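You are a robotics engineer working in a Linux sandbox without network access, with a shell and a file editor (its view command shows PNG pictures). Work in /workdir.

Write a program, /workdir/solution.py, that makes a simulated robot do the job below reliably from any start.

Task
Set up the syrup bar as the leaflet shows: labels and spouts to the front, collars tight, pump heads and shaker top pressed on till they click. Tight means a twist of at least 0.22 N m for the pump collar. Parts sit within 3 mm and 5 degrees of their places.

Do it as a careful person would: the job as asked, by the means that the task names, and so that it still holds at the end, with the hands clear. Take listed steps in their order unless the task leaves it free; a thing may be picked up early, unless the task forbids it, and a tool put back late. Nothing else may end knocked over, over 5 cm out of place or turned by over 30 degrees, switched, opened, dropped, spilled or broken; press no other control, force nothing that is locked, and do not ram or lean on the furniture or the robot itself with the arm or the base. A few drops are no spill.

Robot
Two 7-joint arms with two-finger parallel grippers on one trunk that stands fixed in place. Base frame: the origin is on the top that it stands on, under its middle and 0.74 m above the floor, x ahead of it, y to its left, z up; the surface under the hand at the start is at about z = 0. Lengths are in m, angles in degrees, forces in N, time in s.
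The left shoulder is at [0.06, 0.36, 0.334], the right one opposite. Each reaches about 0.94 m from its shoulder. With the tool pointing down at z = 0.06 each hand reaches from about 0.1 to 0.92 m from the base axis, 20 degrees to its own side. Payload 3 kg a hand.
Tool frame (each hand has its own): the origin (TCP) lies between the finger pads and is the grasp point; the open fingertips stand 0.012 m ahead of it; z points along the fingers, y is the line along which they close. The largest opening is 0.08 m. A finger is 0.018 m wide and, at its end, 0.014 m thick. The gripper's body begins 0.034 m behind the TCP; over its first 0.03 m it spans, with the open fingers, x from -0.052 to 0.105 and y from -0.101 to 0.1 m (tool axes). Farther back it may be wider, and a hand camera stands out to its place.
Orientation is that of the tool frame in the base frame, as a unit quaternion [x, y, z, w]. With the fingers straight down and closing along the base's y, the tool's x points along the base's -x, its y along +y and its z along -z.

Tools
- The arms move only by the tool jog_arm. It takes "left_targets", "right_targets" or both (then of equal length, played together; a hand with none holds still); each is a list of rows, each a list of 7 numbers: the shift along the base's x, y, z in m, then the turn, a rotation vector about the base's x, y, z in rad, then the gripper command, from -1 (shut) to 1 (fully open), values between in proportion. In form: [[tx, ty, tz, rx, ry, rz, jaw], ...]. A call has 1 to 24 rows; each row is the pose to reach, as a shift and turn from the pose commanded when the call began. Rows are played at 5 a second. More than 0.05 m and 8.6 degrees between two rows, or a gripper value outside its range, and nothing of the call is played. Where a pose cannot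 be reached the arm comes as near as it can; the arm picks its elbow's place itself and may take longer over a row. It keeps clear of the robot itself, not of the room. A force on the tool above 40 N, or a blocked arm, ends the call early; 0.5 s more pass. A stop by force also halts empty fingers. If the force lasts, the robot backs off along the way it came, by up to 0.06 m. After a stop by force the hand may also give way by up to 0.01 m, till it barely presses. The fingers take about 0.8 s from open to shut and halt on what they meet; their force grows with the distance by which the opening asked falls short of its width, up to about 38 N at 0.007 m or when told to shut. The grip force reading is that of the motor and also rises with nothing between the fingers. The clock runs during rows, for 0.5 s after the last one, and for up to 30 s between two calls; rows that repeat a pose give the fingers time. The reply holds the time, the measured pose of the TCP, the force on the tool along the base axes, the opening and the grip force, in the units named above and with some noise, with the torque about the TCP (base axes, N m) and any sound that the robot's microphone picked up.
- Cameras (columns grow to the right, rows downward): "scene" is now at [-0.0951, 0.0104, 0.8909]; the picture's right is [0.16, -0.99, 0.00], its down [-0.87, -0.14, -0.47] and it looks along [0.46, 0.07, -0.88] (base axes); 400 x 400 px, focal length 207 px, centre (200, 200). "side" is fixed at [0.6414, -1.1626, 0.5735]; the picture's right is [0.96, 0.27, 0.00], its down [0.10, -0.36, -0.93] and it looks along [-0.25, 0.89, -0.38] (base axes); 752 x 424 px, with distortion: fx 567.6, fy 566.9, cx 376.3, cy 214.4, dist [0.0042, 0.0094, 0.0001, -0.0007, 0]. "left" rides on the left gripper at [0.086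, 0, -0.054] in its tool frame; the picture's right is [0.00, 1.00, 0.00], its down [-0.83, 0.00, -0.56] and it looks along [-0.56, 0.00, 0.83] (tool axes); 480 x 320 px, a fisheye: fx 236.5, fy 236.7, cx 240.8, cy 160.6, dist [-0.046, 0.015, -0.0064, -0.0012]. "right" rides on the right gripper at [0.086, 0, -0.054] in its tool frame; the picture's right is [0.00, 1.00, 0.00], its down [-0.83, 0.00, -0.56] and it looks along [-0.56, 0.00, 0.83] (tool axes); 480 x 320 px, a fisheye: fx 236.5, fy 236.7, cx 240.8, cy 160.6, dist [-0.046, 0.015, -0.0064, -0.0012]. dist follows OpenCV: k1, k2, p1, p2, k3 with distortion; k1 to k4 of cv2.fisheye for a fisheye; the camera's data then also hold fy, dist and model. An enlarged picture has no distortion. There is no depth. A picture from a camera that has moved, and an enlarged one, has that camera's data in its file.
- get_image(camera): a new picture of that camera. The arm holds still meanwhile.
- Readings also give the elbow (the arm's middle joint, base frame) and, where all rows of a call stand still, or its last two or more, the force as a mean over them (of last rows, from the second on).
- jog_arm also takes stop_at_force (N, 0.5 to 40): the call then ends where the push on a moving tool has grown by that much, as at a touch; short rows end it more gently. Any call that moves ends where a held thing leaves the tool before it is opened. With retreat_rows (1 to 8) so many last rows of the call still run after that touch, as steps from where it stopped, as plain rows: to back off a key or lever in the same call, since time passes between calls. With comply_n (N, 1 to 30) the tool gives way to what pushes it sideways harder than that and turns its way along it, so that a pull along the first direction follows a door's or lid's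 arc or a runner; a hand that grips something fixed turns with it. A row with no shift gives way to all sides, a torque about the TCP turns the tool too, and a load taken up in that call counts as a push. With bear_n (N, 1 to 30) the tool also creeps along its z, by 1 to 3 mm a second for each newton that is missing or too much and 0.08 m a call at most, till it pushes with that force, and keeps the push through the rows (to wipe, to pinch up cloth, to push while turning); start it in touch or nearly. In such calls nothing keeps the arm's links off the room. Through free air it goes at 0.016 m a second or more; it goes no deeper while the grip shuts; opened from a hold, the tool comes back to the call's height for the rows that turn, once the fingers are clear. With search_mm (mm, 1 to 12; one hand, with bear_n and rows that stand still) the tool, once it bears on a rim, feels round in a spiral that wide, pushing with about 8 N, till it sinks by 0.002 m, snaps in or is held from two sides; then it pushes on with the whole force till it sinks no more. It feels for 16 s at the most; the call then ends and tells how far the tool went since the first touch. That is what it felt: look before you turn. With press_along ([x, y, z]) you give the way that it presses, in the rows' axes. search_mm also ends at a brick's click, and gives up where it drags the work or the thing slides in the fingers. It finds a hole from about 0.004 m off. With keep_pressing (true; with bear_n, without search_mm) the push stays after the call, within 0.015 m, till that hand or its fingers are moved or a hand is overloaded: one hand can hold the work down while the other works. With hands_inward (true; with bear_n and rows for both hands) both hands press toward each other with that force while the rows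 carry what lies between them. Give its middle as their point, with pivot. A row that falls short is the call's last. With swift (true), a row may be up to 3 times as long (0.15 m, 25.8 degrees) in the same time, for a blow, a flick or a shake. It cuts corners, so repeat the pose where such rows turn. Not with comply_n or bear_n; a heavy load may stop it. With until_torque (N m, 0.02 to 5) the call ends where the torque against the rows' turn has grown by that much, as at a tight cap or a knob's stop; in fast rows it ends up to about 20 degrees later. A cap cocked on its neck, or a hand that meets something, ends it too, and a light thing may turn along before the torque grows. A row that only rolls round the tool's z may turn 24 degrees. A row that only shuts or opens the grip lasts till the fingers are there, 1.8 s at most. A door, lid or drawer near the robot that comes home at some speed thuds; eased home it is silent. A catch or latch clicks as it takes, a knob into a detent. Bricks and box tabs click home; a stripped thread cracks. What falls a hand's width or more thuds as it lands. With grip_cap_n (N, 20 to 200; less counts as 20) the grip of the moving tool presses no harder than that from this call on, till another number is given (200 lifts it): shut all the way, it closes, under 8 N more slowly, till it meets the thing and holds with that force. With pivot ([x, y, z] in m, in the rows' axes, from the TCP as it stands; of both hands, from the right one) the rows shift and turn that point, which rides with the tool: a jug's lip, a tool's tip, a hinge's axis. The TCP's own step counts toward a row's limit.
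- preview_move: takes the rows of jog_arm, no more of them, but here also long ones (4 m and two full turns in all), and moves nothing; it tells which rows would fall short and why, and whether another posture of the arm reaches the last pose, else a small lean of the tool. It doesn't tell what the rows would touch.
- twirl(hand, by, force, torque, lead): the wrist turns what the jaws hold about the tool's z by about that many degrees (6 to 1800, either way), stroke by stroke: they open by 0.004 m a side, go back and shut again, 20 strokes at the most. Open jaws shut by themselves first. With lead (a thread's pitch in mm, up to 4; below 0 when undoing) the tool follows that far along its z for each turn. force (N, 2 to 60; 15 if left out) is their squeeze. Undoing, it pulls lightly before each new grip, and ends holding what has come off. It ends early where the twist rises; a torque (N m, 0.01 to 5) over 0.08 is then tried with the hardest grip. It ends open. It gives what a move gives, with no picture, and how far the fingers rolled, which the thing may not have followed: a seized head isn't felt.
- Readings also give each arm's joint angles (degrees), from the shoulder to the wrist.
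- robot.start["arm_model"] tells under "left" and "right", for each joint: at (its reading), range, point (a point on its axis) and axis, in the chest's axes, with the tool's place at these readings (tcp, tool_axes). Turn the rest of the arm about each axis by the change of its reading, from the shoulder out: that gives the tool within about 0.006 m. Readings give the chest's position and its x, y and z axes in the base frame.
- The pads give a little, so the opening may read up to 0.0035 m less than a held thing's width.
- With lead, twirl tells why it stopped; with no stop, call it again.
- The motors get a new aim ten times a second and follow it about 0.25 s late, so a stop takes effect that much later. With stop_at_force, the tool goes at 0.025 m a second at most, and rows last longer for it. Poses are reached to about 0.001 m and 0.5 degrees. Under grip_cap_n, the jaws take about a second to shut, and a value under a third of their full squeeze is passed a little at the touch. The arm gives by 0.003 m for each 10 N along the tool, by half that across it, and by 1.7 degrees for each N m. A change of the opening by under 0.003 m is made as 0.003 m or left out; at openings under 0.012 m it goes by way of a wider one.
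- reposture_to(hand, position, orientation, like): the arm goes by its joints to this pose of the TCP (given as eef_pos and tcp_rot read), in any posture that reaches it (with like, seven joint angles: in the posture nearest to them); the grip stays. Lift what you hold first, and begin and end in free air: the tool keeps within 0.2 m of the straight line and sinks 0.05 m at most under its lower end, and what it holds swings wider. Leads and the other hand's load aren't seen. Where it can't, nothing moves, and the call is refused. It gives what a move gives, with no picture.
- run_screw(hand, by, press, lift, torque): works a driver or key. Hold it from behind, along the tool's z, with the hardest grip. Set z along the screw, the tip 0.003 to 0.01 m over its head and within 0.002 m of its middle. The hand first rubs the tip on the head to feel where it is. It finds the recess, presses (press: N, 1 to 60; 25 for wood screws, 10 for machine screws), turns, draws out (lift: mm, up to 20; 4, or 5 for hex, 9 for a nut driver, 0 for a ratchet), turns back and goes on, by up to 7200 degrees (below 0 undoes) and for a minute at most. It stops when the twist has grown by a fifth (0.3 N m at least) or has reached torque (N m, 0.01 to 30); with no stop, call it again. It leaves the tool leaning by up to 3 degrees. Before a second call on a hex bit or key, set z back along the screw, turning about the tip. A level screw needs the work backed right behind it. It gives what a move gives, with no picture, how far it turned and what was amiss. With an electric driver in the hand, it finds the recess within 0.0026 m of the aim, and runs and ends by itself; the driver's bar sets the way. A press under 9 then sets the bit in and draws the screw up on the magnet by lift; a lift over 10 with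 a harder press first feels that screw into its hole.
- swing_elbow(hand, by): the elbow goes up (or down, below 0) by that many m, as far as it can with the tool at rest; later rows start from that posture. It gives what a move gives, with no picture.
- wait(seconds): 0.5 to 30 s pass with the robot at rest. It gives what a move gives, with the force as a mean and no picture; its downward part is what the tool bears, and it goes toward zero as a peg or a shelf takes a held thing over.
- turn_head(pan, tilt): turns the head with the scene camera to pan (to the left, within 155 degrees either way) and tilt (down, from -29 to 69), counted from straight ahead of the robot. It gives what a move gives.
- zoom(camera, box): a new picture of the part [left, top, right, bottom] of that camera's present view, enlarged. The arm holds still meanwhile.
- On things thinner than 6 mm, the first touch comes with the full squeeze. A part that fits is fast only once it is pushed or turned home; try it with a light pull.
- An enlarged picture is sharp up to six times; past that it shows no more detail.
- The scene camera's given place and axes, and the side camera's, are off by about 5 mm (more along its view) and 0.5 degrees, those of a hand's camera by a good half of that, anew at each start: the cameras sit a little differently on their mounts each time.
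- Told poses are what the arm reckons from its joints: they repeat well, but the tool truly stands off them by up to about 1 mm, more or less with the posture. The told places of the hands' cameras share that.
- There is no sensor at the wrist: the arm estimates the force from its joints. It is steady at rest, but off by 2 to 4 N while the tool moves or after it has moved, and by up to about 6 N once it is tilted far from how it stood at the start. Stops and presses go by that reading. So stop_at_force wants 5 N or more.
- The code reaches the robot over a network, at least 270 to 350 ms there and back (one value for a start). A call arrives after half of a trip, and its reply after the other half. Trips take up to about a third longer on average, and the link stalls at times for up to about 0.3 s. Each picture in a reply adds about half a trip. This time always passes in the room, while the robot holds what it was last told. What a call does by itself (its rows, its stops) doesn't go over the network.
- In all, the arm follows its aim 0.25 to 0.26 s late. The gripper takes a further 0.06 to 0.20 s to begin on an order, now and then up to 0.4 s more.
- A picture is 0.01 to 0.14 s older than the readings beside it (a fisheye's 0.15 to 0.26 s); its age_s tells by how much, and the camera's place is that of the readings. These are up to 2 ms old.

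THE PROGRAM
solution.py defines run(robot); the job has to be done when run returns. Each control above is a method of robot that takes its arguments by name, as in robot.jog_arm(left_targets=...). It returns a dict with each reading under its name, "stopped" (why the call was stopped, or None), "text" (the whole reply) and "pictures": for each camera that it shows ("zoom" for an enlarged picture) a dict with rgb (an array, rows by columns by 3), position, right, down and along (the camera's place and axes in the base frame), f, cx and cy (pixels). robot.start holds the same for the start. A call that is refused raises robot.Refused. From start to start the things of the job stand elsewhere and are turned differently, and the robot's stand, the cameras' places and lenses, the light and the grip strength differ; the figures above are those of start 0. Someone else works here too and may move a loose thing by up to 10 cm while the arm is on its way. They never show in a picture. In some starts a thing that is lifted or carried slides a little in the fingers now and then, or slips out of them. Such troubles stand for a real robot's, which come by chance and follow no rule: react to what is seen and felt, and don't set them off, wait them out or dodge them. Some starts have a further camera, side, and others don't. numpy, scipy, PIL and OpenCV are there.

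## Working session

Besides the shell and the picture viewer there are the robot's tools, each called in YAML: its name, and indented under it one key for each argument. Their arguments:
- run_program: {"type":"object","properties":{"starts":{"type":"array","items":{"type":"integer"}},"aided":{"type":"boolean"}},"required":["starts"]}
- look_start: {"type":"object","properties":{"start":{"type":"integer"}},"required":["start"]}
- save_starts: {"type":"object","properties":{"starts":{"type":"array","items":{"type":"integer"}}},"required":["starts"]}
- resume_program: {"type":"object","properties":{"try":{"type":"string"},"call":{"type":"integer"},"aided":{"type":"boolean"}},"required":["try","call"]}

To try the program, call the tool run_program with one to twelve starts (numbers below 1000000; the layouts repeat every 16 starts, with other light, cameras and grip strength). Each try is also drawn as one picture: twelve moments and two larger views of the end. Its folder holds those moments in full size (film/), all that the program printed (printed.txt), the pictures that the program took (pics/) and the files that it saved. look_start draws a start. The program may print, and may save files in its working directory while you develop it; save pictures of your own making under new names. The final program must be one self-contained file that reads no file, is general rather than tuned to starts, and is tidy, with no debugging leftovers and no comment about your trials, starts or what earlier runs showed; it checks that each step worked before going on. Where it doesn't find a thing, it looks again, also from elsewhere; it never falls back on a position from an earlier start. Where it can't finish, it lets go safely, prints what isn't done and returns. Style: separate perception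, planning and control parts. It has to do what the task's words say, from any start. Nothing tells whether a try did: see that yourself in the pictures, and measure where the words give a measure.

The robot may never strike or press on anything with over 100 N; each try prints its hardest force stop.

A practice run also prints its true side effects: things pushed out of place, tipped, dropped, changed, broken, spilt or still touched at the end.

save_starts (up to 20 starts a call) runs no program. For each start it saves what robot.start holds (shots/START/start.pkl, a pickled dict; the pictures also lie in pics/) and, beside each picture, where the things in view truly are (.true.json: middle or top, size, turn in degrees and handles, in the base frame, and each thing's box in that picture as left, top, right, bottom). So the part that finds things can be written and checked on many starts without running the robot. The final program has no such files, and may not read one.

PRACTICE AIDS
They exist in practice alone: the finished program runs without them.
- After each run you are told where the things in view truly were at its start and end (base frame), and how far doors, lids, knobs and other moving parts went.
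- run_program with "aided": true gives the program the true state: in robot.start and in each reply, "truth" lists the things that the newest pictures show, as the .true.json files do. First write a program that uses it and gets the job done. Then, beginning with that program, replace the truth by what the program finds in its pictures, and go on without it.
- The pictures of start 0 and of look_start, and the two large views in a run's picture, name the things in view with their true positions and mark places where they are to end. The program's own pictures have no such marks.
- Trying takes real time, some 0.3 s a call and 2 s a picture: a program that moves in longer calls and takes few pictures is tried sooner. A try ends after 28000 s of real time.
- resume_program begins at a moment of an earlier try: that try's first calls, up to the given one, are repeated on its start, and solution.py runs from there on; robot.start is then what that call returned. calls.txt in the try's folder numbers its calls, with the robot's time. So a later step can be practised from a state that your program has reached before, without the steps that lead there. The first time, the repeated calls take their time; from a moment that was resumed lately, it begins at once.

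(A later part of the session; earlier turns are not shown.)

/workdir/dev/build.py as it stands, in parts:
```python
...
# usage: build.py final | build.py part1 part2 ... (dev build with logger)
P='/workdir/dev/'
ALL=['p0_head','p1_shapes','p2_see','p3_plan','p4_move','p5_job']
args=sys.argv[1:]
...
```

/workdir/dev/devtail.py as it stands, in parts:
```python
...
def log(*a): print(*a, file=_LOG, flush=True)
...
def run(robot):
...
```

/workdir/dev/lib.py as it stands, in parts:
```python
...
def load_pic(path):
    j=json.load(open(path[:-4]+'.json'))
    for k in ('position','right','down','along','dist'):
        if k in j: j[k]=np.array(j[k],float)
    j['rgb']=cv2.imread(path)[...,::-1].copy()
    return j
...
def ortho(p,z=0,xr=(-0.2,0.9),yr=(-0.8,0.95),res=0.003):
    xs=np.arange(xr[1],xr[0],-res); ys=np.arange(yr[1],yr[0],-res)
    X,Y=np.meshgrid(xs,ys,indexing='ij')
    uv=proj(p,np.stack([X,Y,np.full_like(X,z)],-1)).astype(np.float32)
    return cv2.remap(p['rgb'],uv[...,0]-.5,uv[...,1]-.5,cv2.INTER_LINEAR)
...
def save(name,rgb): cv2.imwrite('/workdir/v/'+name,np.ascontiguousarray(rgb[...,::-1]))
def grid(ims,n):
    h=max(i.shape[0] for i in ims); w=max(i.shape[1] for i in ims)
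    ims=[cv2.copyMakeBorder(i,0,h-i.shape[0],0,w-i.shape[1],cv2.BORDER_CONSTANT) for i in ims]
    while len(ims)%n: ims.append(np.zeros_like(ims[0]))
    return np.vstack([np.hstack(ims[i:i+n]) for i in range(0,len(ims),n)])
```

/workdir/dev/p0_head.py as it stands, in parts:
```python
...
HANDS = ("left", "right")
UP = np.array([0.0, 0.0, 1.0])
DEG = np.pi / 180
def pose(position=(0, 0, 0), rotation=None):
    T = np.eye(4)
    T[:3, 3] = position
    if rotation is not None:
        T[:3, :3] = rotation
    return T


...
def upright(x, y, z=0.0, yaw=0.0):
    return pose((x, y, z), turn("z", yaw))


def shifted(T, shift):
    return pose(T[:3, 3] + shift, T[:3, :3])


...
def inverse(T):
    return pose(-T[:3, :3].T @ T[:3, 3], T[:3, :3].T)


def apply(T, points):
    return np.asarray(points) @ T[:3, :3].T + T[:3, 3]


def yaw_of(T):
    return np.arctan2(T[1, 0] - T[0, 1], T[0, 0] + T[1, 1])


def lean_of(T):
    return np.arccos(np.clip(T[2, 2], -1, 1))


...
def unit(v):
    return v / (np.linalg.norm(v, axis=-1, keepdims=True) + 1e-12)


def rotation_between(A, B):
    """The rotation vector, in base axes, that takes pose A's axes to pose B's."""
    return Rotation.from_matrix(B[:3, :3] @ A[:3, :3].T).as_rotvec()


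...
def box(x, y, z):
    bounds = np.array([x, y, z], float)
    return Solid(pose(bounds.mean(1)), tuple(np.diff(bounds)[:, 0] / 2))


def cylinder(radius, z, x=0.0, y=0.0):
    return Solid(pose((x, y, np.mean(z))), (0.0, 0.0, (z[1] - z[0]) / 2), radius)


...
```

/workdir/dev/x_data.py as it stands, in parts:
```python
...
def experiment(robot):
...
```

```bash
cd /workdir; cat >> dev/lib.py <<'EOF'
def run_pics(run):
    meta=pickle.load(open(f'/workdir/runs/{run}/pics.pkl','rb'))
    files=[f for f in sorted(glob.glob(f'/workdir/runs/{run}/pics/*.png'),key=lambda f:int(f.split('/')[-1].split('_')[0])) if not f.split('/')[-1].startswith('000_')]
    out=[]
    for m,f in zip(meta,files):
        p=load_pic(f); assert np.allclose(p['position'],m['position'],atol=1e-3),(f,m); p.update({k:v for k,v in m.items() if k not in p}); p['file']=f; out.append(p)
    return out
def bright(im,g=0.7): return (255*(np.clip(im/np.percentile(im,99.5),0,1))**g).astype(np.uint8)
def label(im,t): im=np.ascontiguousarray(im); cv2.putText(im,str(t),(4,16),0,0.55,(0,255,255),1); return im
EOF
python3 -c "
import sys; sys.path.insert(0,'dev')
from lib import *
P=run_pics('006_start0')
print([(i,p.get('tag')) for i,p in enumerate(P)])
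sel=[i for i,p in enumerate(P) if p.get('tag') in('pump','pumpall','head','trough','collar','top','shaker','flask','cake')]
save('a.png',grid([label(cv2.resize(bright(P[i]['rgb']),(320,320),interpolation=cv2.INTER_AREA),i) for i in sel],5))
"
```

```text
[(0, 'stand'), (1, 'stand'), (2, 'stand'), (3, 'stand'), (4, 'stand'), (5, 'stand'), (6, 'stand'), (7, 'pump'), (8, 'pump'), (9, 'pump'), (10, 'pumpall'), (11, 'rack'), (12, 'head'), (13, 'head'), (14, 'trough'), (15, 'trough'), (16, 'stand'), (17, 'stand'), (18, 'stand'), (19, 'stand'), (20, 'stand'), (21, 'stand'), (22, 'stand'), (23, 'collar'), (24, 'collar'), (25, 'top'), (26, 'shaker'), (27, 'shaker'), (28, 'shaker'), (29, 'shaker'), (30, 'flask'), (31, 'flask_full'), (32, 'flask'), (33, 'flask_full'), (34, 'flask'), (35, 'flask_full'), (36, 'flask'), (37, 'flask_full'), (38, 'cake'), (39, None)]
```

View /workdir/v/a.png

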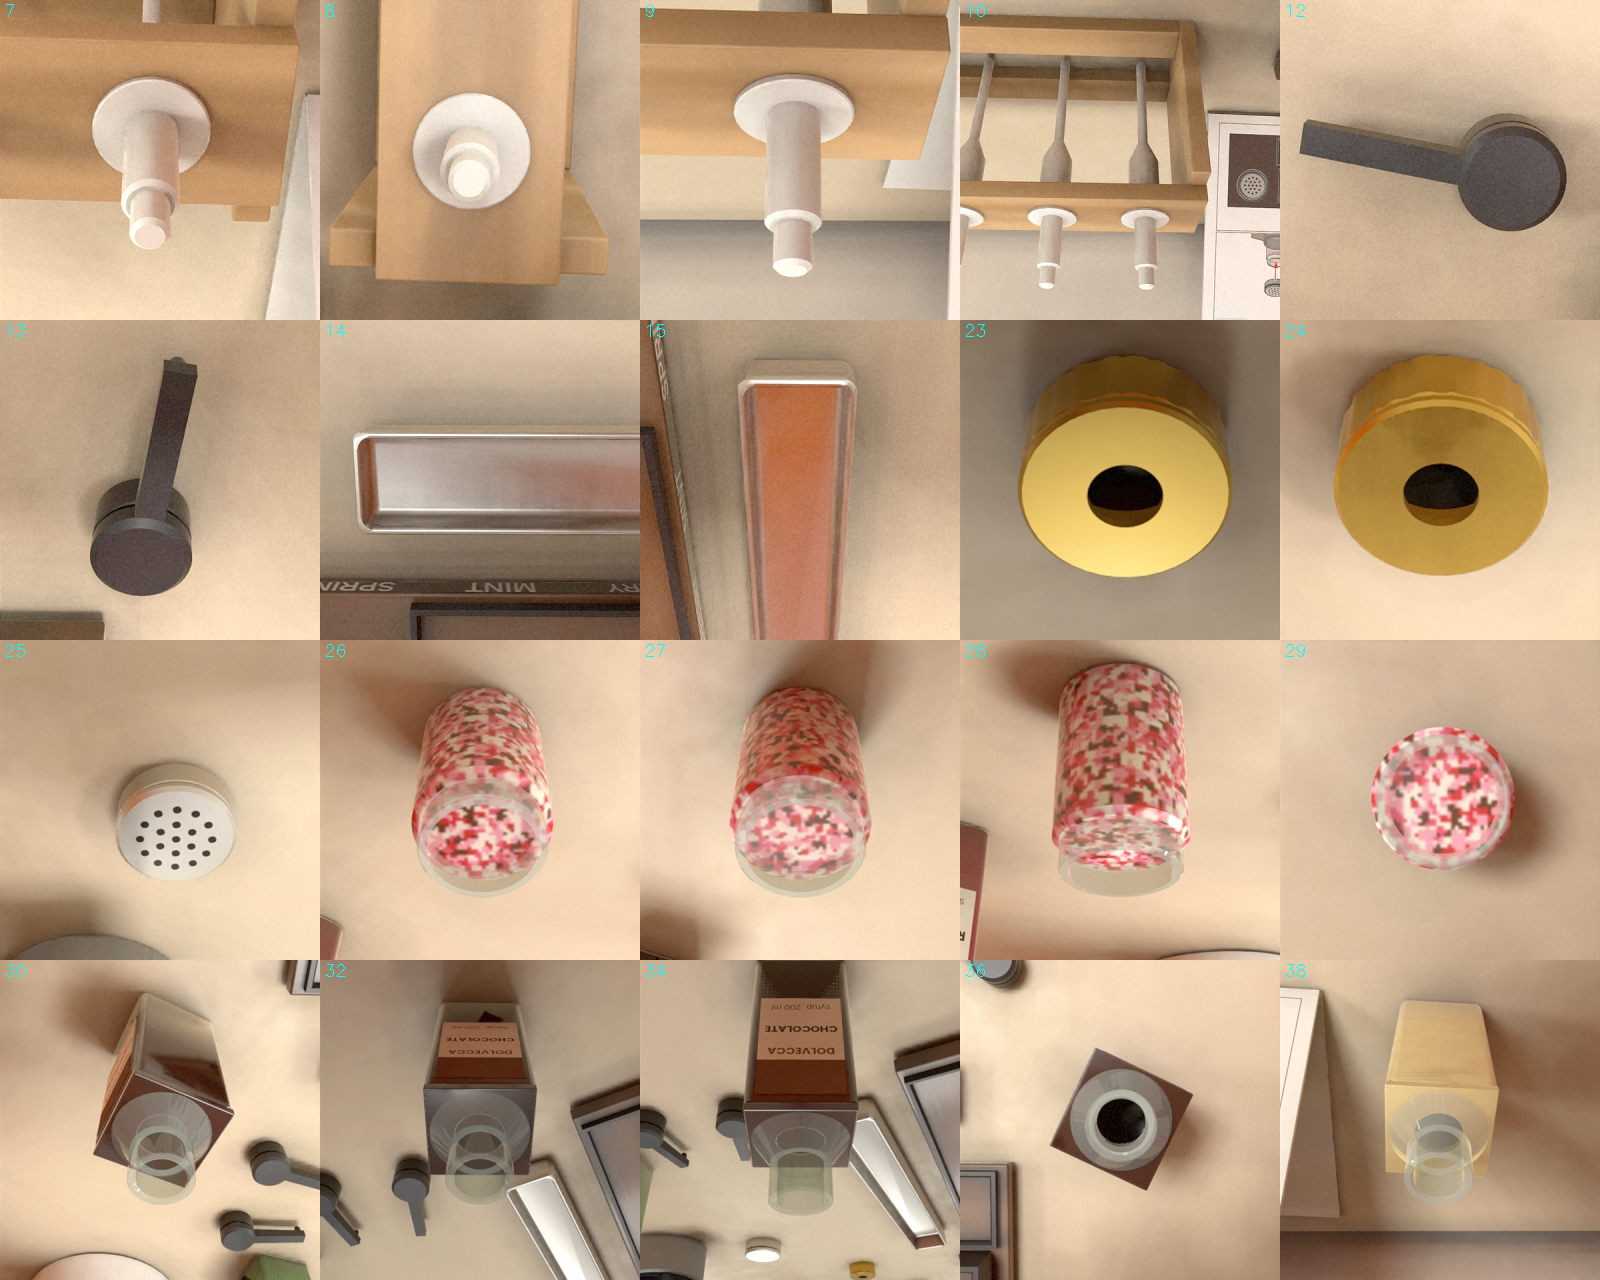

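```bash
cd /workdir
python3 -c "
import sys; sys.path.insert(0,'dev')
from lib import *
P=run_pics('006_start0')
ims=[]
for i,z,yr in ((6,0.044,(0.04,0.24)),(5,0.044,(-0.17,0.03)),(6,0.016,(0.04,0.24)),(5,0.016,(-0.17,0.03))):
    im=bright(ortho(P[i],z,(0.362,0.502),yr,0.00025),0.5).copy()
    for y in np.arange(-0.2,0.2,0.01):
        u=int((yr[1]-(0.036-y))/0.00025); cv2.line(im,(u,0),(u,8),(0,255,0))
        if round(y*100)%2==0: cv2.putText(im,str(round(y*1000)),(u-10,20),0,0.35,(0,255,0))
    for x in np.arange(-0.06,0.07,0.01):
        v=int((0.502-(0.432+x))/0.00025); cv2.line(im,(0,v),(8,v),(0,255,0)); cv2.putText(im,str(round(x*1000)),(10,v+4),0,0.35,(0,255,0))
    ims.append(im)
save('a.png',grid(ims,2))
"
```

```text
(no output)
```

View /workdir/v/a.png

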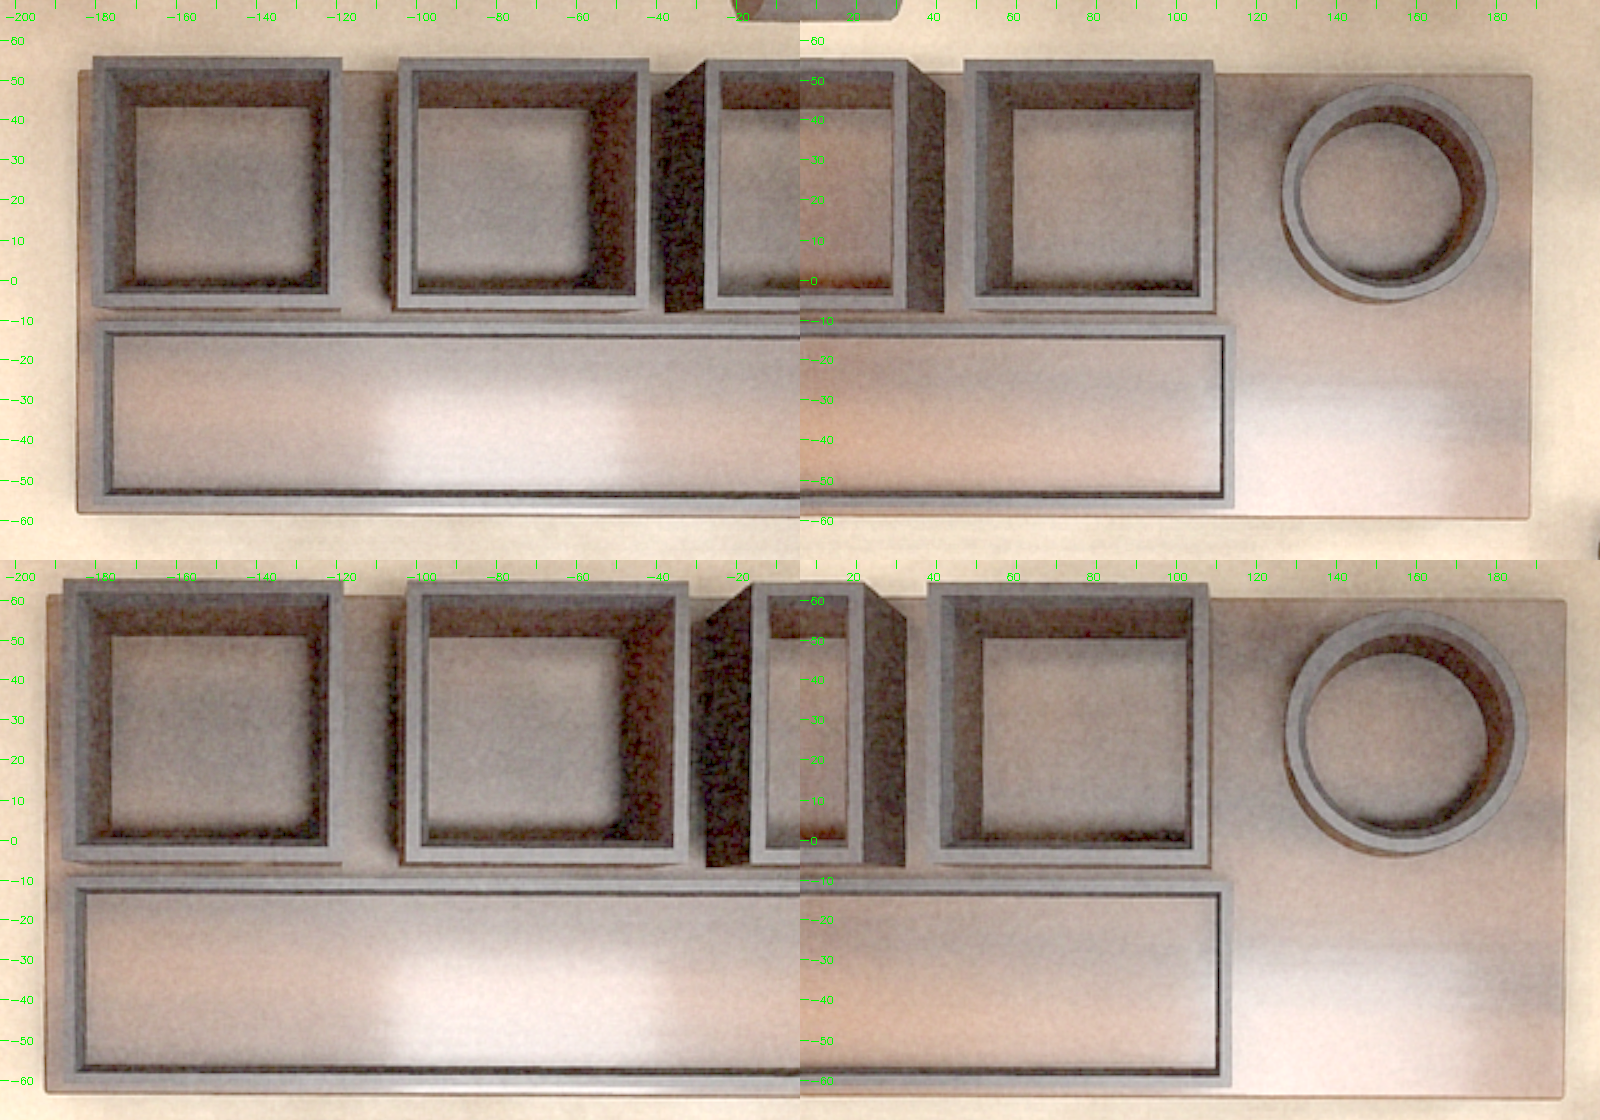

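```bash
cd /workdir; cat > dev/p1_shapes.py <<'EOF'


# ======================================================================================================
# The things. A thing's frame stands at the middle of its foot, z up, with its front toward -y.
# ======================================================================================================

def segment(a, b, spacing):
    a, b = np.array(a, float), np.array(b, float)
    count = max(2, int(np.linalg.norm(b - a) / spacing))
    t = (np.arange(count)[:, None] + 0.75) / (count + 0.5)
    return np.hstack([a + t * (b - a), np.tile(unit(b - a), (count, 1))])


def circle(radius, z, count, x=0.0, y=0.0):
    angle = np.arange(count) * 2 * np.pi / count
    c, s, one = np.cos(angle), np.sin(angle), np.ones(count)
    return np.stack([x + radius * c, y + radius * s, z * one, -s, c, 0 * one], 1)


def rectangle(x, y, z, spacing, corner=0.0):
    return ([segment((x[0] + corner, v, z), (x[1] - corner, v, z), spacing) for v in y]
            + [segment((u, y[0] + corner, z), (u, y[1] - corner, z), spacing) for u in x])


def span(middle, half):
    return middle - half, middle + half


def walls(x, y, z, thickness):
    return [box((x[0], x[0] + thickness), y, z), box((x[1] - thickness, x[1]), y, z),
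            box(x, (y[0], y[0] + thickness), z), box(x, (y[1] - thickness, y[1]), z)]


@dataclass
class Shape:
    """`creases` are rows of edge points with their tangents, `barrels` are (radius, z0, z1) of the round
    parts whose outline is seen, `opaque` solids hide what lies behind and `bulk` is kept clear of."""
    name: str
    creases: list
    opaque: list
    bulk: list
    barrels: list = field(default_factory=list)
    symmetry: float = 0.0

    def edges(self, eye):
        rows = list(self.creases)
        for radius, z0, z1 in self.barrels:
            if np.hypot(eye[0], eye[1]) > 2 * radius:
                for side in (-1, 1):
                    angle = np.arctan2(eye[1], eye[0]) + side * np.arccos(radius / np.hypot(eye[0], eye[1]))
                    x, y = radius * np.cos(angle), radius * np.sin(angle)
                    rows.append(segment((x, y, z0), (x, y, z1), max(radius / 6, 0.001)))
        return rows


FLOOR_Z = 0.012
POCKET_X, POCKET_Y = (-0.15, -0.075, 0.0, 0.075), 0.026
RING_X, TROUGH_X, TROUGH_Y = 0.15, -0.0375, -0.0335


def stand_shape():
    creases = rectangle(span(0, 0.195), span(0, 0.0625), FLOOR_Z, 0.005, 0.003)
    creases += rectangle(span(TROUGH_X, 0.1495), span(TROUGH_Y, 0.0245), 0.018, 0.008)
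    creases += rectangle(span(TROUGH_X, 0.1475), span(TROUGH_Y, 0.0225), 0.018, 0.008)
    creases += [circle(0.028, 0.03, 36, RING_X, POCKET_Y), circle(0.025, 0.03, 36, RING_X, POCKET_Y)]
    opaque = [box(span(0, 0.195), span(0, 0.0625), (0, FLOOR_Z)), cylinder(0.028, (FLOOR_Z, 0.03), RING_X, POCKET_Y)]
    for x in POCKET_X:
        for half in (0.031, 0.028):
            creases += rectangle(span(x, half), span(POCKET_Y, half), 0.044, 0.005)
        creases += rectangle(span(x, 0.026), span(POCKET_Y, 0.026), FLOOR_Z, 0.008)
        opaque += walls(span(x, 0.031), span(POCKET_Y, 0.031), (FLOOR_Z, 0.04), 0.005)
    bulk = [box(span(0, 0.195), span(0, 0.0625), (0, 0.018)), box((-0.181, 0.106), span(POCKET_Y, 0.031), (0, 0.044)),
            cylinder(0.028, (0, 0.03), RING_X, POCKET_Y)]
    return Shape("stand", creases, opaque, bulk, symmetry=2 * np.pi)


def flask_shape(name):
    side = span(0, 0.025)
    creases = rectangle(side, side, 0.1, 0.002) + rectangle(side, side, 0.0, 0.004, 0.003)
    creases += [segment((x, y, 0.003), (x, y, 0.1), 0.005) for x in side for y in side]
    creases += [circle(0.013, 0.135, 24), circle(0.0095, 0.135, 16), circle(0.023, 0.1, 24)]
    body = box(side, side, (0, 0.1))
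    return Shape(name, creases, [body], [body, cylinder(0.015, (0.1, 0.135))], [(0.013, 0.116, 0.135)], 2 * np.pi)


def round_shape(name, steps, rings, **rest):
    """A turned part from its steps (radius, z0, z1) and its visible rings (radius, z)."""
    solids = [cylinder(radius, (z0, z1)) for radius, z0, z1 in steps]
    return Shape(name, [circle(radius, z, int(16 + 1800 * radius)) for radius, z in rings], solids, solids, steps, **rest)


def head_shape():
    shape = round_shape("pump head", [(0.014, 0, 0.0195)], [(0.014, 0.0195), (0.0125, 0.021), (0.014, 0.0)], symmetry=2 * np.pi)
    for z in (0.019, 0.012):
        shape.creases += [segment((x, -0.015, z), (x, -0.055, z), 0.002) for x in span(0, 0.004)]
    shape.creases.append(segment((-0.004, -0.055, 0.019), (0.004, -0.055, 0.019), 0.0015))
    shape.opaque = shape.bulk = shape.opaque + [box(span(0, 0.004), (-0.055, -0.01), (0.012, 0.019))]
    return shape


def trough_shape():
    x, y = span(0, 0.145), span(0, 0.02)
    creases = rectangle(x, y, 0.02, 0.002, 0.005) + rectangle(x, y, 0.0, 0.004, 0.005)
    creases = [rows[::3] if len(rows) > 30 else rows for rows in creases]
    return Shape("drip trough", creases, [box(x, y, (0, 0.02))], [box(x, y, (0, 0.02))], symmetry=np.pi)


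STAND, TROUGH, HEAD = stand_shape(), trough_shape(), head_shape()
FLASKS = [flask_shape(flavour + " flask") for flavour in ("cake batter", "chocolate", "raspberry", "mint")]
PUMP = round_shape("pump", [(0.0025, 0.0, 0.078), (0.0075, 0.088, 0.116), (0.0135, 0.116, 0.118), (0.0055, 0.118, 0.145), (0.0038, 0.145, 0.1548)],
                   [(0.0135, 0.118), (0.0055, 0.145), (0.0038, 0.1548)])
COLLAR = round_shape("pump collar", [(0.018, 0.0, 0.016)], [(0.018, 0.016), (0.0065, 0.017), (0.0183, 0.0)])
SHAKER = round_shape("sprinkle shaker", [(0.022, 0.0, 0.055)], [(0.022, 0.0), (0.022, 0.055), (0.019, 0.068), (0.016, 0.068)])
TOP = round_shape("shaker top", [(0.022, 0.0, 0.014)], [(0.022, 0.014), (0.022, 0.0)])
EOF
cat > dev/p2a_fit.py <<'EOF'


# ======================================================================================================
# Perception, part 1: pictures, and poses measured from the edges in them
# ======================================================================================================

CAMERA_ON_TOOL = pose((0.086, 0, -0.054), np.array([[0, -0.8272, -0.5619], [1, 0, 0], [0, -0.5619, 0.8272]]))
RESTING = np.array([0.02, 0.02, 0.0002, 0.001, 0.001, 0.5])


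def twist(values):
    return pose(values[:3], Rotation.from_rotvec(values[3:]).as_matrix())


def sample(image, uv):
    flat = np.asarray(uv, np.float32).reshape(-1, 2)
    padded = np.resize(flat, (max(1, -(-len(flat) // 1024)), 1024, 2))
    values = cv2.remap(image, padded, None, cv2.INTER_LINEAR, borderMode=cv2.BORDER_REPLICATE)
    return values.reshape((-1,) + image.shape[2:])[:len(flat)].reshape(np.shape(uv)[:-1] + image.shape[2:])


def hidden(points, eye, solids, slack=0.0003):
    """Which points have one of the solids between them and the eye."""
    result = np.zeros(len(points), bool)
    for solid in solids:
        back = inverse(solid.frame)
        start = apply(back, points)
        ray = apply(back, eye) - start + 1e-9
        half = np.array(solid.half) + [solid.radius, solid.radius, 0] - slack
        a, b = (-half - start) / ray, (half - start) / ray
        enter, leave = np.minimum(a, b).max(1), np.maximum(a, b).min(1)
        if solid.radius:
            square = (ray[:, :2] ** 2).sum(1)
            middle = -(start[:, :2] * ray[:, :2]).sum(1) / square
            reach = middle ** 2 - ((start[:, :2] ** 2).sum(1) - half[0] ** 2) / square
            enter = np.maximum(enter, middle - np.sqrt(np.maximum(reach, 0)))
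            leave = np.minimum(leave, middle + np.sqrt(np.maximum(reach, 0)))
        result |= np.maximum(enter, 0) < np.minimum(leave, 1)
    return result


class Picture:
    """A picture with its camera. `mount` corrects the told pose; `blockers` are solids that may hide things."""

    def __init__(self, data, camera, mount=np.eye(4), blockers=()):
        self.rgb, self.camera, self.blockers = data["rgb"], camera, list(blockers)
        axes = Rotation.from_matrix(np.column_stack([data["right"], data["down"], data["along"]])).as_matrix()
        self.told = pose(data["position"], axes)
        self.pose = self.told @ mount
        self.focal = np.array([data["f"], data.get("fy", data["f"])])
        self.centre = np.array([data["cx"], data["cy"]]) - (0.5 if camera == "scene" else 0.0)
        self.fisheye = data["dist"] if data.get("model") == "fisheye" else None
        self.size = np.array(self.rgb.shape[1::-1])
        self._tones = {}

    @property
    def eye(self):
        return self.pose[:3, 3]

    def project(self, points):
        local = (points - self.eye) @ self.pose[:3, :3]
        if self.fisheye is None:
            return local[..., :2] / np.maximum(local[..., 2:], 1e-4) * self.focal + self.centre
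        radius = np.linalg.norm(local[..., :2], axis=-1, keepdims=True) + 1e-12
        angle = np.minimum(np.arctan2(radius, local[..., 2:]), 1.4)
        bent = angle * np.polyval(np.r_[self.fisheye[::-1], 1], angle ** 2)
        return local[..., :2] / radius * bent * self.focal + self.centre

    def shows(self, uv, border=3):
        inside = ((uv > border) & (uv < self.size - 1 - border)).all(-1)
        return inside if self.fisheye is None else inside & (np.linalg.norm(uv - self.centre, axis=-1) < 0.48 * self.size[0])

    def grain(self, point):
        """The size of a pixel at this point."""
        return np.linalg.norm(point - self.eye) / self.focal[0]

    def tones(self, blur):
        """The smoothed logarithm of the colours, and the size of its slope's noise."""
        blur = 2 ** (round(2 * np.log2(max(blur, 0.7))) / 2)
        if blur not in self._tones:
            image = self.rgb.astype(np.float32)
            image = cv2.GaussianBlur(np.log(image + 0.15 * np.percentile(image[::4, ::4], 75) + 2), (0, 0), blur)
            noise = np.median(np.linalg.norm(np.diff(image[::3], axis=1), axis=-1))
            self._tones[blur] = image, noise + 0.004 / blur
        return self._tones[blur]

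    def orientations(self, blur):
        """For each pixel, twice the direction across an edge, as a vector that is as long as the edge is clear."""
        image, noise = self.tones(blur)
        gx, gy = (cv2.Sobel(image, cv2.CV_32F, *order, scale=1 / 8) for order in ((1, 0), (0, 1)))
        xx, yy, xy = (gx * gx).sum(-1), (gy * gy).sum(-1), (gx * gy).sum(-1)
        window = 2 * int(blur + 0.5) + 1
        scale = cv2.dilate(xx + yy, np.ones((window, window))) + (2.5 * noise) ** 2
        return np.dstack([(xx - yy) / scale, 2 * xy / scale]).astype(np.float32)


class Outline:
    """The edge points of a shape at pose T that a picture can show."""

    def __init__(self, shape, T, picture, framed=True):
        eye = apply(inverse(T), picture.eye)
        rows = np.vstack(shape.edges(eye))
        keep = ~hidden(rows[:, :3], eye, shape.opaque) & (np.abs((unit(rows[:, :3] - eye) * rows[:, 3:]).sum(1)) < 0.96)
        if framed:
            keep &= picture.shows(picture.project(apply(T, rows[:, :3])))
        keep[keep] = ~hidden(apply(T, rows[keep, :3]), picture.eye, picture.blockers)
        self.picture, self.index, self.local = picture, np.flatnonzero(keep), rows[keep]
        self.place(T)

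    def place(self, T):
        self.points = apply(T, self.local[:, :3])
        self.uv = self.picture.project(self.points)
        self.along = unit(self.picture.project(self.points + 1e-5 * self.local[:, 3:] @ T[:3, :3].T) - self.uv)
        self.across = self.along[:, ::-1] * [1, -1]

    def match(self, reach):
        """For each point: how far off the likeliest edge within `reach` lies, how sure that is, and
        the direction in space in which that distance is counted."""
        picture = self.picture
        slopes = np.stack([((picture.project(self.points + 1e-5 * axis) - self.uv) * self.across).sum(1) / 1e-5
                           for axis in np.eye(3)], 1)
        scale = np.linalg.norm(slopes, axis=1)
        pixels = max(reach * np.median(scale), 1.3)
        blur = max(pixels / 5, 0.8)
        image, noise = picture.tones(blur)
        steps = np.arange(-pixels - 1.5 * blur, pixels + 1.6 * blur, blur / 2)
        steps -= steps.mean()
        strip = (self.uv[:, None, None] + steps[:, None, None] * self.across[:, None, None]
                 + blur * np.array([-2.5, 0, 2.5])[:, None] * self.along[:, None, None])
        strength = np.linalg.norm(np.gradient(sample(image, strip).mean(2), blur / 2, axis=1), axis=-1)
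        before, here, after = strength[:, :-2], strength[:, 1:-1], strength[:, 2:]
        offsets = steps[1:-1] + blur / 4 * np.clip((after - before) / np.maximum(2 * here - before - after, 1e-9), -1, 1)
        clear = np.where((here > before) & (here >= after), here ** 2 / (here ** 2 + (2 * noise) ** 2), 0)
        merit = clear * (here / strength.max(1, keepdims=True).clip(1e-9)) ** 0.7 * np.exp(-(offsets / pixels) ** 2)
        best = (np.arange(len(merit)), merit.argmax(1))
        sure = clear[best] * np.clip(1 - (offsets[best] / pixels) ** 2, 0, 1) ** 2
        return offsets[best] / scale, sure, slopes / scale[:, None]


@dataclass
class Fit:
    pose: np.ndarray
    support: float
    count: int


def levers(points, directions, frame):
    """How a distance along each direction grows with a twist of the points in `frame`."""
    return np.hstack([directions @ frame[:3, :3], np.cross(points - frame[:3, 3], directions) @ frame[:3, :3]])


def refine(shape, T, pictures, freedom=RESTING, reach=0.002, axes=None, expected=None):
    """Draws the shape's edges onto those in the pictures. `freedom` is how far the pose is likely to be
    from `expected`, as shifts and turns in the frame `axes`."""
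    expected = T if expected is None else expected
    axes = expected if axes is None else axes
    change = inverse(axes) @ T @ inverse(expected) @ axes
    state = np.r_[change[:3, 3], Rotation.from_matrix(change[:3, :3]).as_rotvec()]
    finest = max(0.0004, 1.3 * min(p.grain(T[:3, 3]) for p in pictures))
    fit = Fit(T, 0.0, 0)
    for window in np.r_[np.geomspace(max(reach, finest), finest, 6), finest, finest]:
        normal, pull, sures = np.diag(freedom ** -2.0), -state / freedom ** 2, []
        for outline in (Outline(shape, T, picture) for picture in pictures):
            if len(outline.points) > 5:
                offsets, sure, directions = outline.match(window)
                J = levers(outline.points, directions, shifted(axes, axes[:3, :3] @ state[:3]))
                weight = sure * min(1, 100 / len(sure)) / (0.6 * window) ** 2
                normal, pull = normal + J.T @ (J * weight[:, None]), pull + J.T @ (weight * offsets)
                sures.append(sure)
        if not sures:
            break
        state = state + np.linalg.solve(normal, pull)
        T = axes @ twist(state) @ inverse(axes) @ expected
        fit = Fit(T, np.concatenate(sures).mean(), sum(map(len, sures)))
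    return fit


def search(shape, guesses, shifts, picture, step, keep=3):
    """The poses among all guesses, each moved by all shifts, whose edges lie best on the picture's."""
    field_ = picture.orientations(0.7 * step / picture.grain(guesses[0][:3, 3]))
    scores = np.zeros((len(guesses), len(shifts)))
    for k, T in enumerate(guesses):
        outline = Outline(shape, T, picture, framed=False)
        every = len(outline.points) // 120 + 1
        points, (nx, ny) = outline.points[::every], outline.across[::every].T
        uv = picture.project(points + shifts[:, None])
        seen = picture.shows(uv)
        agreement = (sample(field_, uv) * np.stack([nx * nx - ny * ny, 2 * nx * ny], 1)).sum(-1)
        scores[k] = (agreement * seen).sum(1) / (seen.sum(1) + 10)
    found = []
    for _ in range(keep):
        k, i = np.unravel_index(scores.argmax(), scores.shape)
        found.append(shifted(guesses[k], shifts[i]))
        near = [j for j, T in enumerate(guesses) if np.linalg.norm(rotation_between(T, guesses[k])) < 15 * DEG]
        scores[np.ix_(near, np.linalg.norm(shifts - shifts[i], axis=1) < 2.5 * step)] = -1
    return found


def grid_of(step, *spans):
    """Shifts within an ellipse whose half axes are the given vectors."""
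    counts = [max(1, int(round(np.linalg.norm(v) / step))) for v in spans]
    t = np.stack(np.meshgrid(*[np.linspace(-1, 1, 2 * n + 1) for n in counts]), -1).reshape(-1, len(spans))
    return t[np.linalg.norm(t, axis=1) < 1.1] @ np.array(spans)


def locate(shape, T, picture, radius, swing=0.0, freedom=RESTING):
    """The best fit of an upright shape within `radius` of T, and turned by up to `swing` from it."""
    step = max(radius / 14, 0.0007, 0.8 * picture.grain(T[:3, 3]))
    length = max(np.linalg.norm(np.vstack(shape.creases)[:, :2], axis=1))
    count = int(np.ceil(swing * length / (2 * step))) if shape.symmetry else 0
    guesses = [T @ upright(0, 0, 0, yaw) for yaw in np.linspace(-swing, swing, 2 * count + 1) * (count > 0)]
    starts = search(shape, guesses, grid_of(step, (radius, 0, 0), (0, radius, 0)), picture, step)
    return max((refine(shape, start, [picture], freedom, 2 * step) for start in starts), key=lambda fit: fit.support)


def calibrate(shape, T, pictures, mounts, reach=0.003):
    """Fits a resting shape's pose together with the errors of the cameras' mounts. Returns the fit and the mounts."""
    cameras = sorted({picture.camera for picture in pictures})
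    spread = np.concatenate([RESTING] + [[0.006 if c == "scene" else 0.003] * 3 + [0.01 if c == "scene" else 0.006] * 3 for c in cameras])
    state = np.concatenate([np.zeros(6)] + [np.r_[mounts[c][:3, 3], Rotation.from_matrix(mounts[c][:3, :3]).as_rotvec()] for c in cameras])
    for window in np.r_[np.geomspace(reach, 0.0005, 8), 0.0005, 0.0005]:
        normal, pull, sures = np.diag(spread ** -2.0), -state / spread ** 2, []
        for picture in pictures:
            k = 6 + 6 * cameras.index(picture.camera)
            picture.pose = picture.told @ twist(state[k:k + 6])
            outline = Outline(shape, T @ twist(state[:6]), picture)
            offsets, sure, directions = outline.match(window)
            J = np.zeros((len(sure), len(state)))
            J[:, :6] = levers(outline.points, directions, T @ twist(state[:6]))
            J[:, k:k + 6] = -levers(outline.points, directions, picture.pose)
            weight = sure * min(1, 200 / len(sure)) / (0.6 * max(window, 1.3 * picture.grain(T[:3, 3]))) ** 2
            normal, pull = normal + J.T @ (J * weight[:, None]), pull + J.T @ (weight * offsets)
            sures.append(sure)
        state = state + np.linalg.solve(normal, pull)
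    fit = Fit(T @ twist(state[:6]), min(sure.mean() for sure in sures), sum(map(len, sures)))
    return fit, {**mounts, **{c: twist(state[6 + 6 * i:12 + 6 * i]) for i, c in enumerate(cameras)}}
EOF
cat > dev/off.py <<'EOF'
import sys,time; sys.path.insert(0,'/workdir/dev')
from lib import *
import os
exec(''.join(open('/workdir/dev/'+p+'.py').read() for p in ['p0_head','p1_shapes','p2a_fit','p2b_find','p3_plan'] if os.path.exists('/workdir/dev/'+p+'.py')))
np.set_printoptions(precision=2,suppress=True,linewidth=200)
def overlay(shape,T,pic,g=0.6,win=0.0006,im=None):
    im=bright(pic.rgb,g).copy() if im is None else im; o=Outline(shape,T,pic)
    if len(o.points)>5:
        off,sure,_=o.match(win)
        for (u,v),s in zip(o.uv,sure): cv2.circle(im,(int(round(u*8)),int(round(v*8))),6,(0,255,0) if s>0.4 else (255,0,0),-1,cv2.LINE_AA,3)
    return im
def desc(T): return f'xyz {T[:3,3]*1000} yaw {np.degrees(yaw_of(T)):.2f} lean {np.degrees(lean_of(T)):.2f}'
def edge_report(shape,items,win=0.001,names=None):
    """per edge: best offsets (horizontal normal/radial, z) in mm"""
    acc={}
    for T,pic in items:
        eye=apply(inverse(T),pic.eye); rows=shape.edges(eye); ids=np.concatenate([[i if i<len(shape.creases) else -1-int(round(np.hypot(*r[0,:2])*1e4))]*len(r) for i,r in enumerate(rows)])
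        o=Outline(shape,T,pic)
        if len(o.points)<6: continue
        off,sure,d=o.match(win); d=d@T[:3,:3]
        vert=np.abs(o.local[:,5])>0.9
        n=np.where(vert[:,None],unit(o.local[:,:3]*[1,1,0]),np.cross(o.local[:,3:],UP))
        for k in np.unique(ids[o.index]):
            m=ids[o.index]==k; acc.setdefault(k,[]).append(np.c_[(d*n).sum(1)[m],d[m,2],off[m],sure[m]])
    out={}
    for k,v in sorted(acc.items()):
        v=np.vstack(v); w=v[:,3]; x=np.zeros(2)
        for _ in range(6):
            ww=w/(1+((v[:,2]-v[:,:2]@x)/0.0002)**2); x=np.linalg.solve(v[:,:2].T@(v[:,:2]*ww[:,None])+0.05*np.eye(2),v[:,:2].T@(ww*v[:,2]))
        r=v[:,2]-v[:,:2]@x
        out[k]=(x*1000,w.mean(),np.median(np.abs(r[w>0.2]))*1000 if (w>.2).any() else 9,len(v))
    return out
EOF
cat > dev/t1.py <<'EOF'
exec(open('dev/off.py').read())
P=run_pics('006_start0')
pics=[Picture(p,p['camera']) for p in P if p.get('tag')=='stand']
T=upright(.432,.036,0,-90*DEG); mounts={h:np.eye(4) for h in HANDS}
t=time.time(); fit,mounts=calibrate(STAND,T,pics,mounts,0.004); print(time.time()-t,desc(fit.pose),fit.support)
for h in HANDS: print(h,mounts[h][:3,3]*1000,np.degrees(Rotation.from_matrix(mounts[h][:3,:3]).as_rotvec()))
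pickle.dump(mounts,open('v/mounts0.pkl','wb'))
for p in pics: f=refine(STAND,fit.pose,[p],reach=0.001); print((f.pose[:3,3]-fit.pose[:3,3])*1000,round(f.support,2),end=';')
print()
rep=edge_report(STAND,[(fit.pose,p) for p in pics],0.001)
for k,v in rep.items():
    if k<26: r=STAND.creases[k]; print(k,r[:,:3].mean(0)*1000,'n',np.cross(r[0,3:],UP)[:2],v[0],round(v[1],2),round(v[2],2))
save('a.png',grid([overlay(STAND,fit.pose,pics[i]) for i in (0,2,4,8,10,13)],3))
EOF
python3 dev/t1.py
```

```text
1.5588314533233643 xyz [431.88  35.97   0.01] yaw -90.05 lean 0.12 0.264395545698938
left [-1.13  2.91 -1.45] [0.23 0.29 0.03]
right [-0.77  1.07  1.31] [ 0.15  0.27 -0.12]
[1.18 0.35 0.11] 0.41;[ 0.98  0.06 -0.03] 0.39;[ 0.15 -0.23  0.14] 0.52;[-0.13  0.3   0.08] 0.43;[-0.15  0.36 -0.03] 0.44;[0.09 0.16 0.02] 0.41;[-0.12 -0.06 -0.04] 0.41;[-0.48  0.56 -0.03] 0.41;[-0.28  0.12 -0.08] 0.53;[ 0.24  0.04 -0.02] 0.49;[ 0.01  0.46 -0.08] 0.59;[ 0.04 -0.29 -0.04] 0.55;[-0.09  0.38  0.04] 0.54;[-0.09 -0.1   0.  ] 0.6;
0 [  0.  -62.5  12. ] n [ 0. -1.] [ 0.04 -0.25] 0.57 0.22
1 [ 0.  62.5 12. ] n [ 0. -1.] [0.08 0.51] 0.64 0.14
2 [-195.    0.   12.] n [1. 0.] [0.24 0.1 ] 0.39 0.32
3 [195.   0.  12.] n [1. 0.] [0.04 0.23] 0.37 0.16
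4 [-37.5 -58.   18. ] n [ 0. -1.] [ 0.1  -0.36] 0.38 0.23
5 [-37.5  -9.   18. ] n [ 0. -1.] [ 0.02 -0.21] 0.37 0.48
6 [-187.   -33.5   18. ] n [1. 0.] [-0.35 -0.24] 0.36 0.14
7 [112.  -33.5  18. ] n [1. 0.] [-0.25  0.05] 0.3 0.3
8 [-37.5 -56.   18. ] n [ 0. -1.] [ 0.03 -0.03] 0.73 0.18
9 [-37.5 -11.   18. ] n [ 0. -1.] [-0.08 -0.37] 0.44 0.21
10 [-185.   -33.5   18. ] n [1. 0.] [0.14 0.3 ] 0.54 0.28
11 [110.  -33.5  18. ] n [1. 0.] [-0.11  0.27] 0.56 0.44
12 [150.  26.  30.] n [1. 0.] [ 0.01 -0.  ] 0.4 0.27
13 [150.  26.  30.] n [1. 0.] [0.01 0.04] 0.41 0.32
14 [-150.   -5.   44.] n [ 0. -1.] [ 0.05 -0.03] 0.59 0.16
15 [-150.   57.   44.] n [ 0. -1.] [ 0.45 -0.53] 0.15 0.03
16 [-181.   26.   44.] n [1. 0.] [-0.1  -0.14] 0.71 0.18
17 [-119.   26.   44.] n [1. 0.] [-0.03  0.19] 0.53 0.21
18 [-150.   -2.   44.] n [ 0. -1.] [0.02 0.37] 0.54 0.2
19 [-150.   54.   44.] n [ 0. -1.] [-0.47 -0.7 ] 0.22 0.41
20 [-178.   26.   44.] n [1. 0.] [-0.11 -0.36] 0.58 0.07
21 [-122.   26.   44.] n [1. 0.] [0.06 0.59] 0.44 0.18
22 [-150.    0.   12.] n [ 0. -1.] [0.16 0.15] 0.44 0.05
23 [-150.   52.   12.] n [ 0. -1.] [-0.4  -1.01] 0.47 0.15
24 [-176.   26.   12.] n [1. 0.] [ 0.31 -0.14] 0.14 0.24
25 [-124.   26.   12.] n [1. 0.] [0.1  0.06] 0.12 0.26
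```

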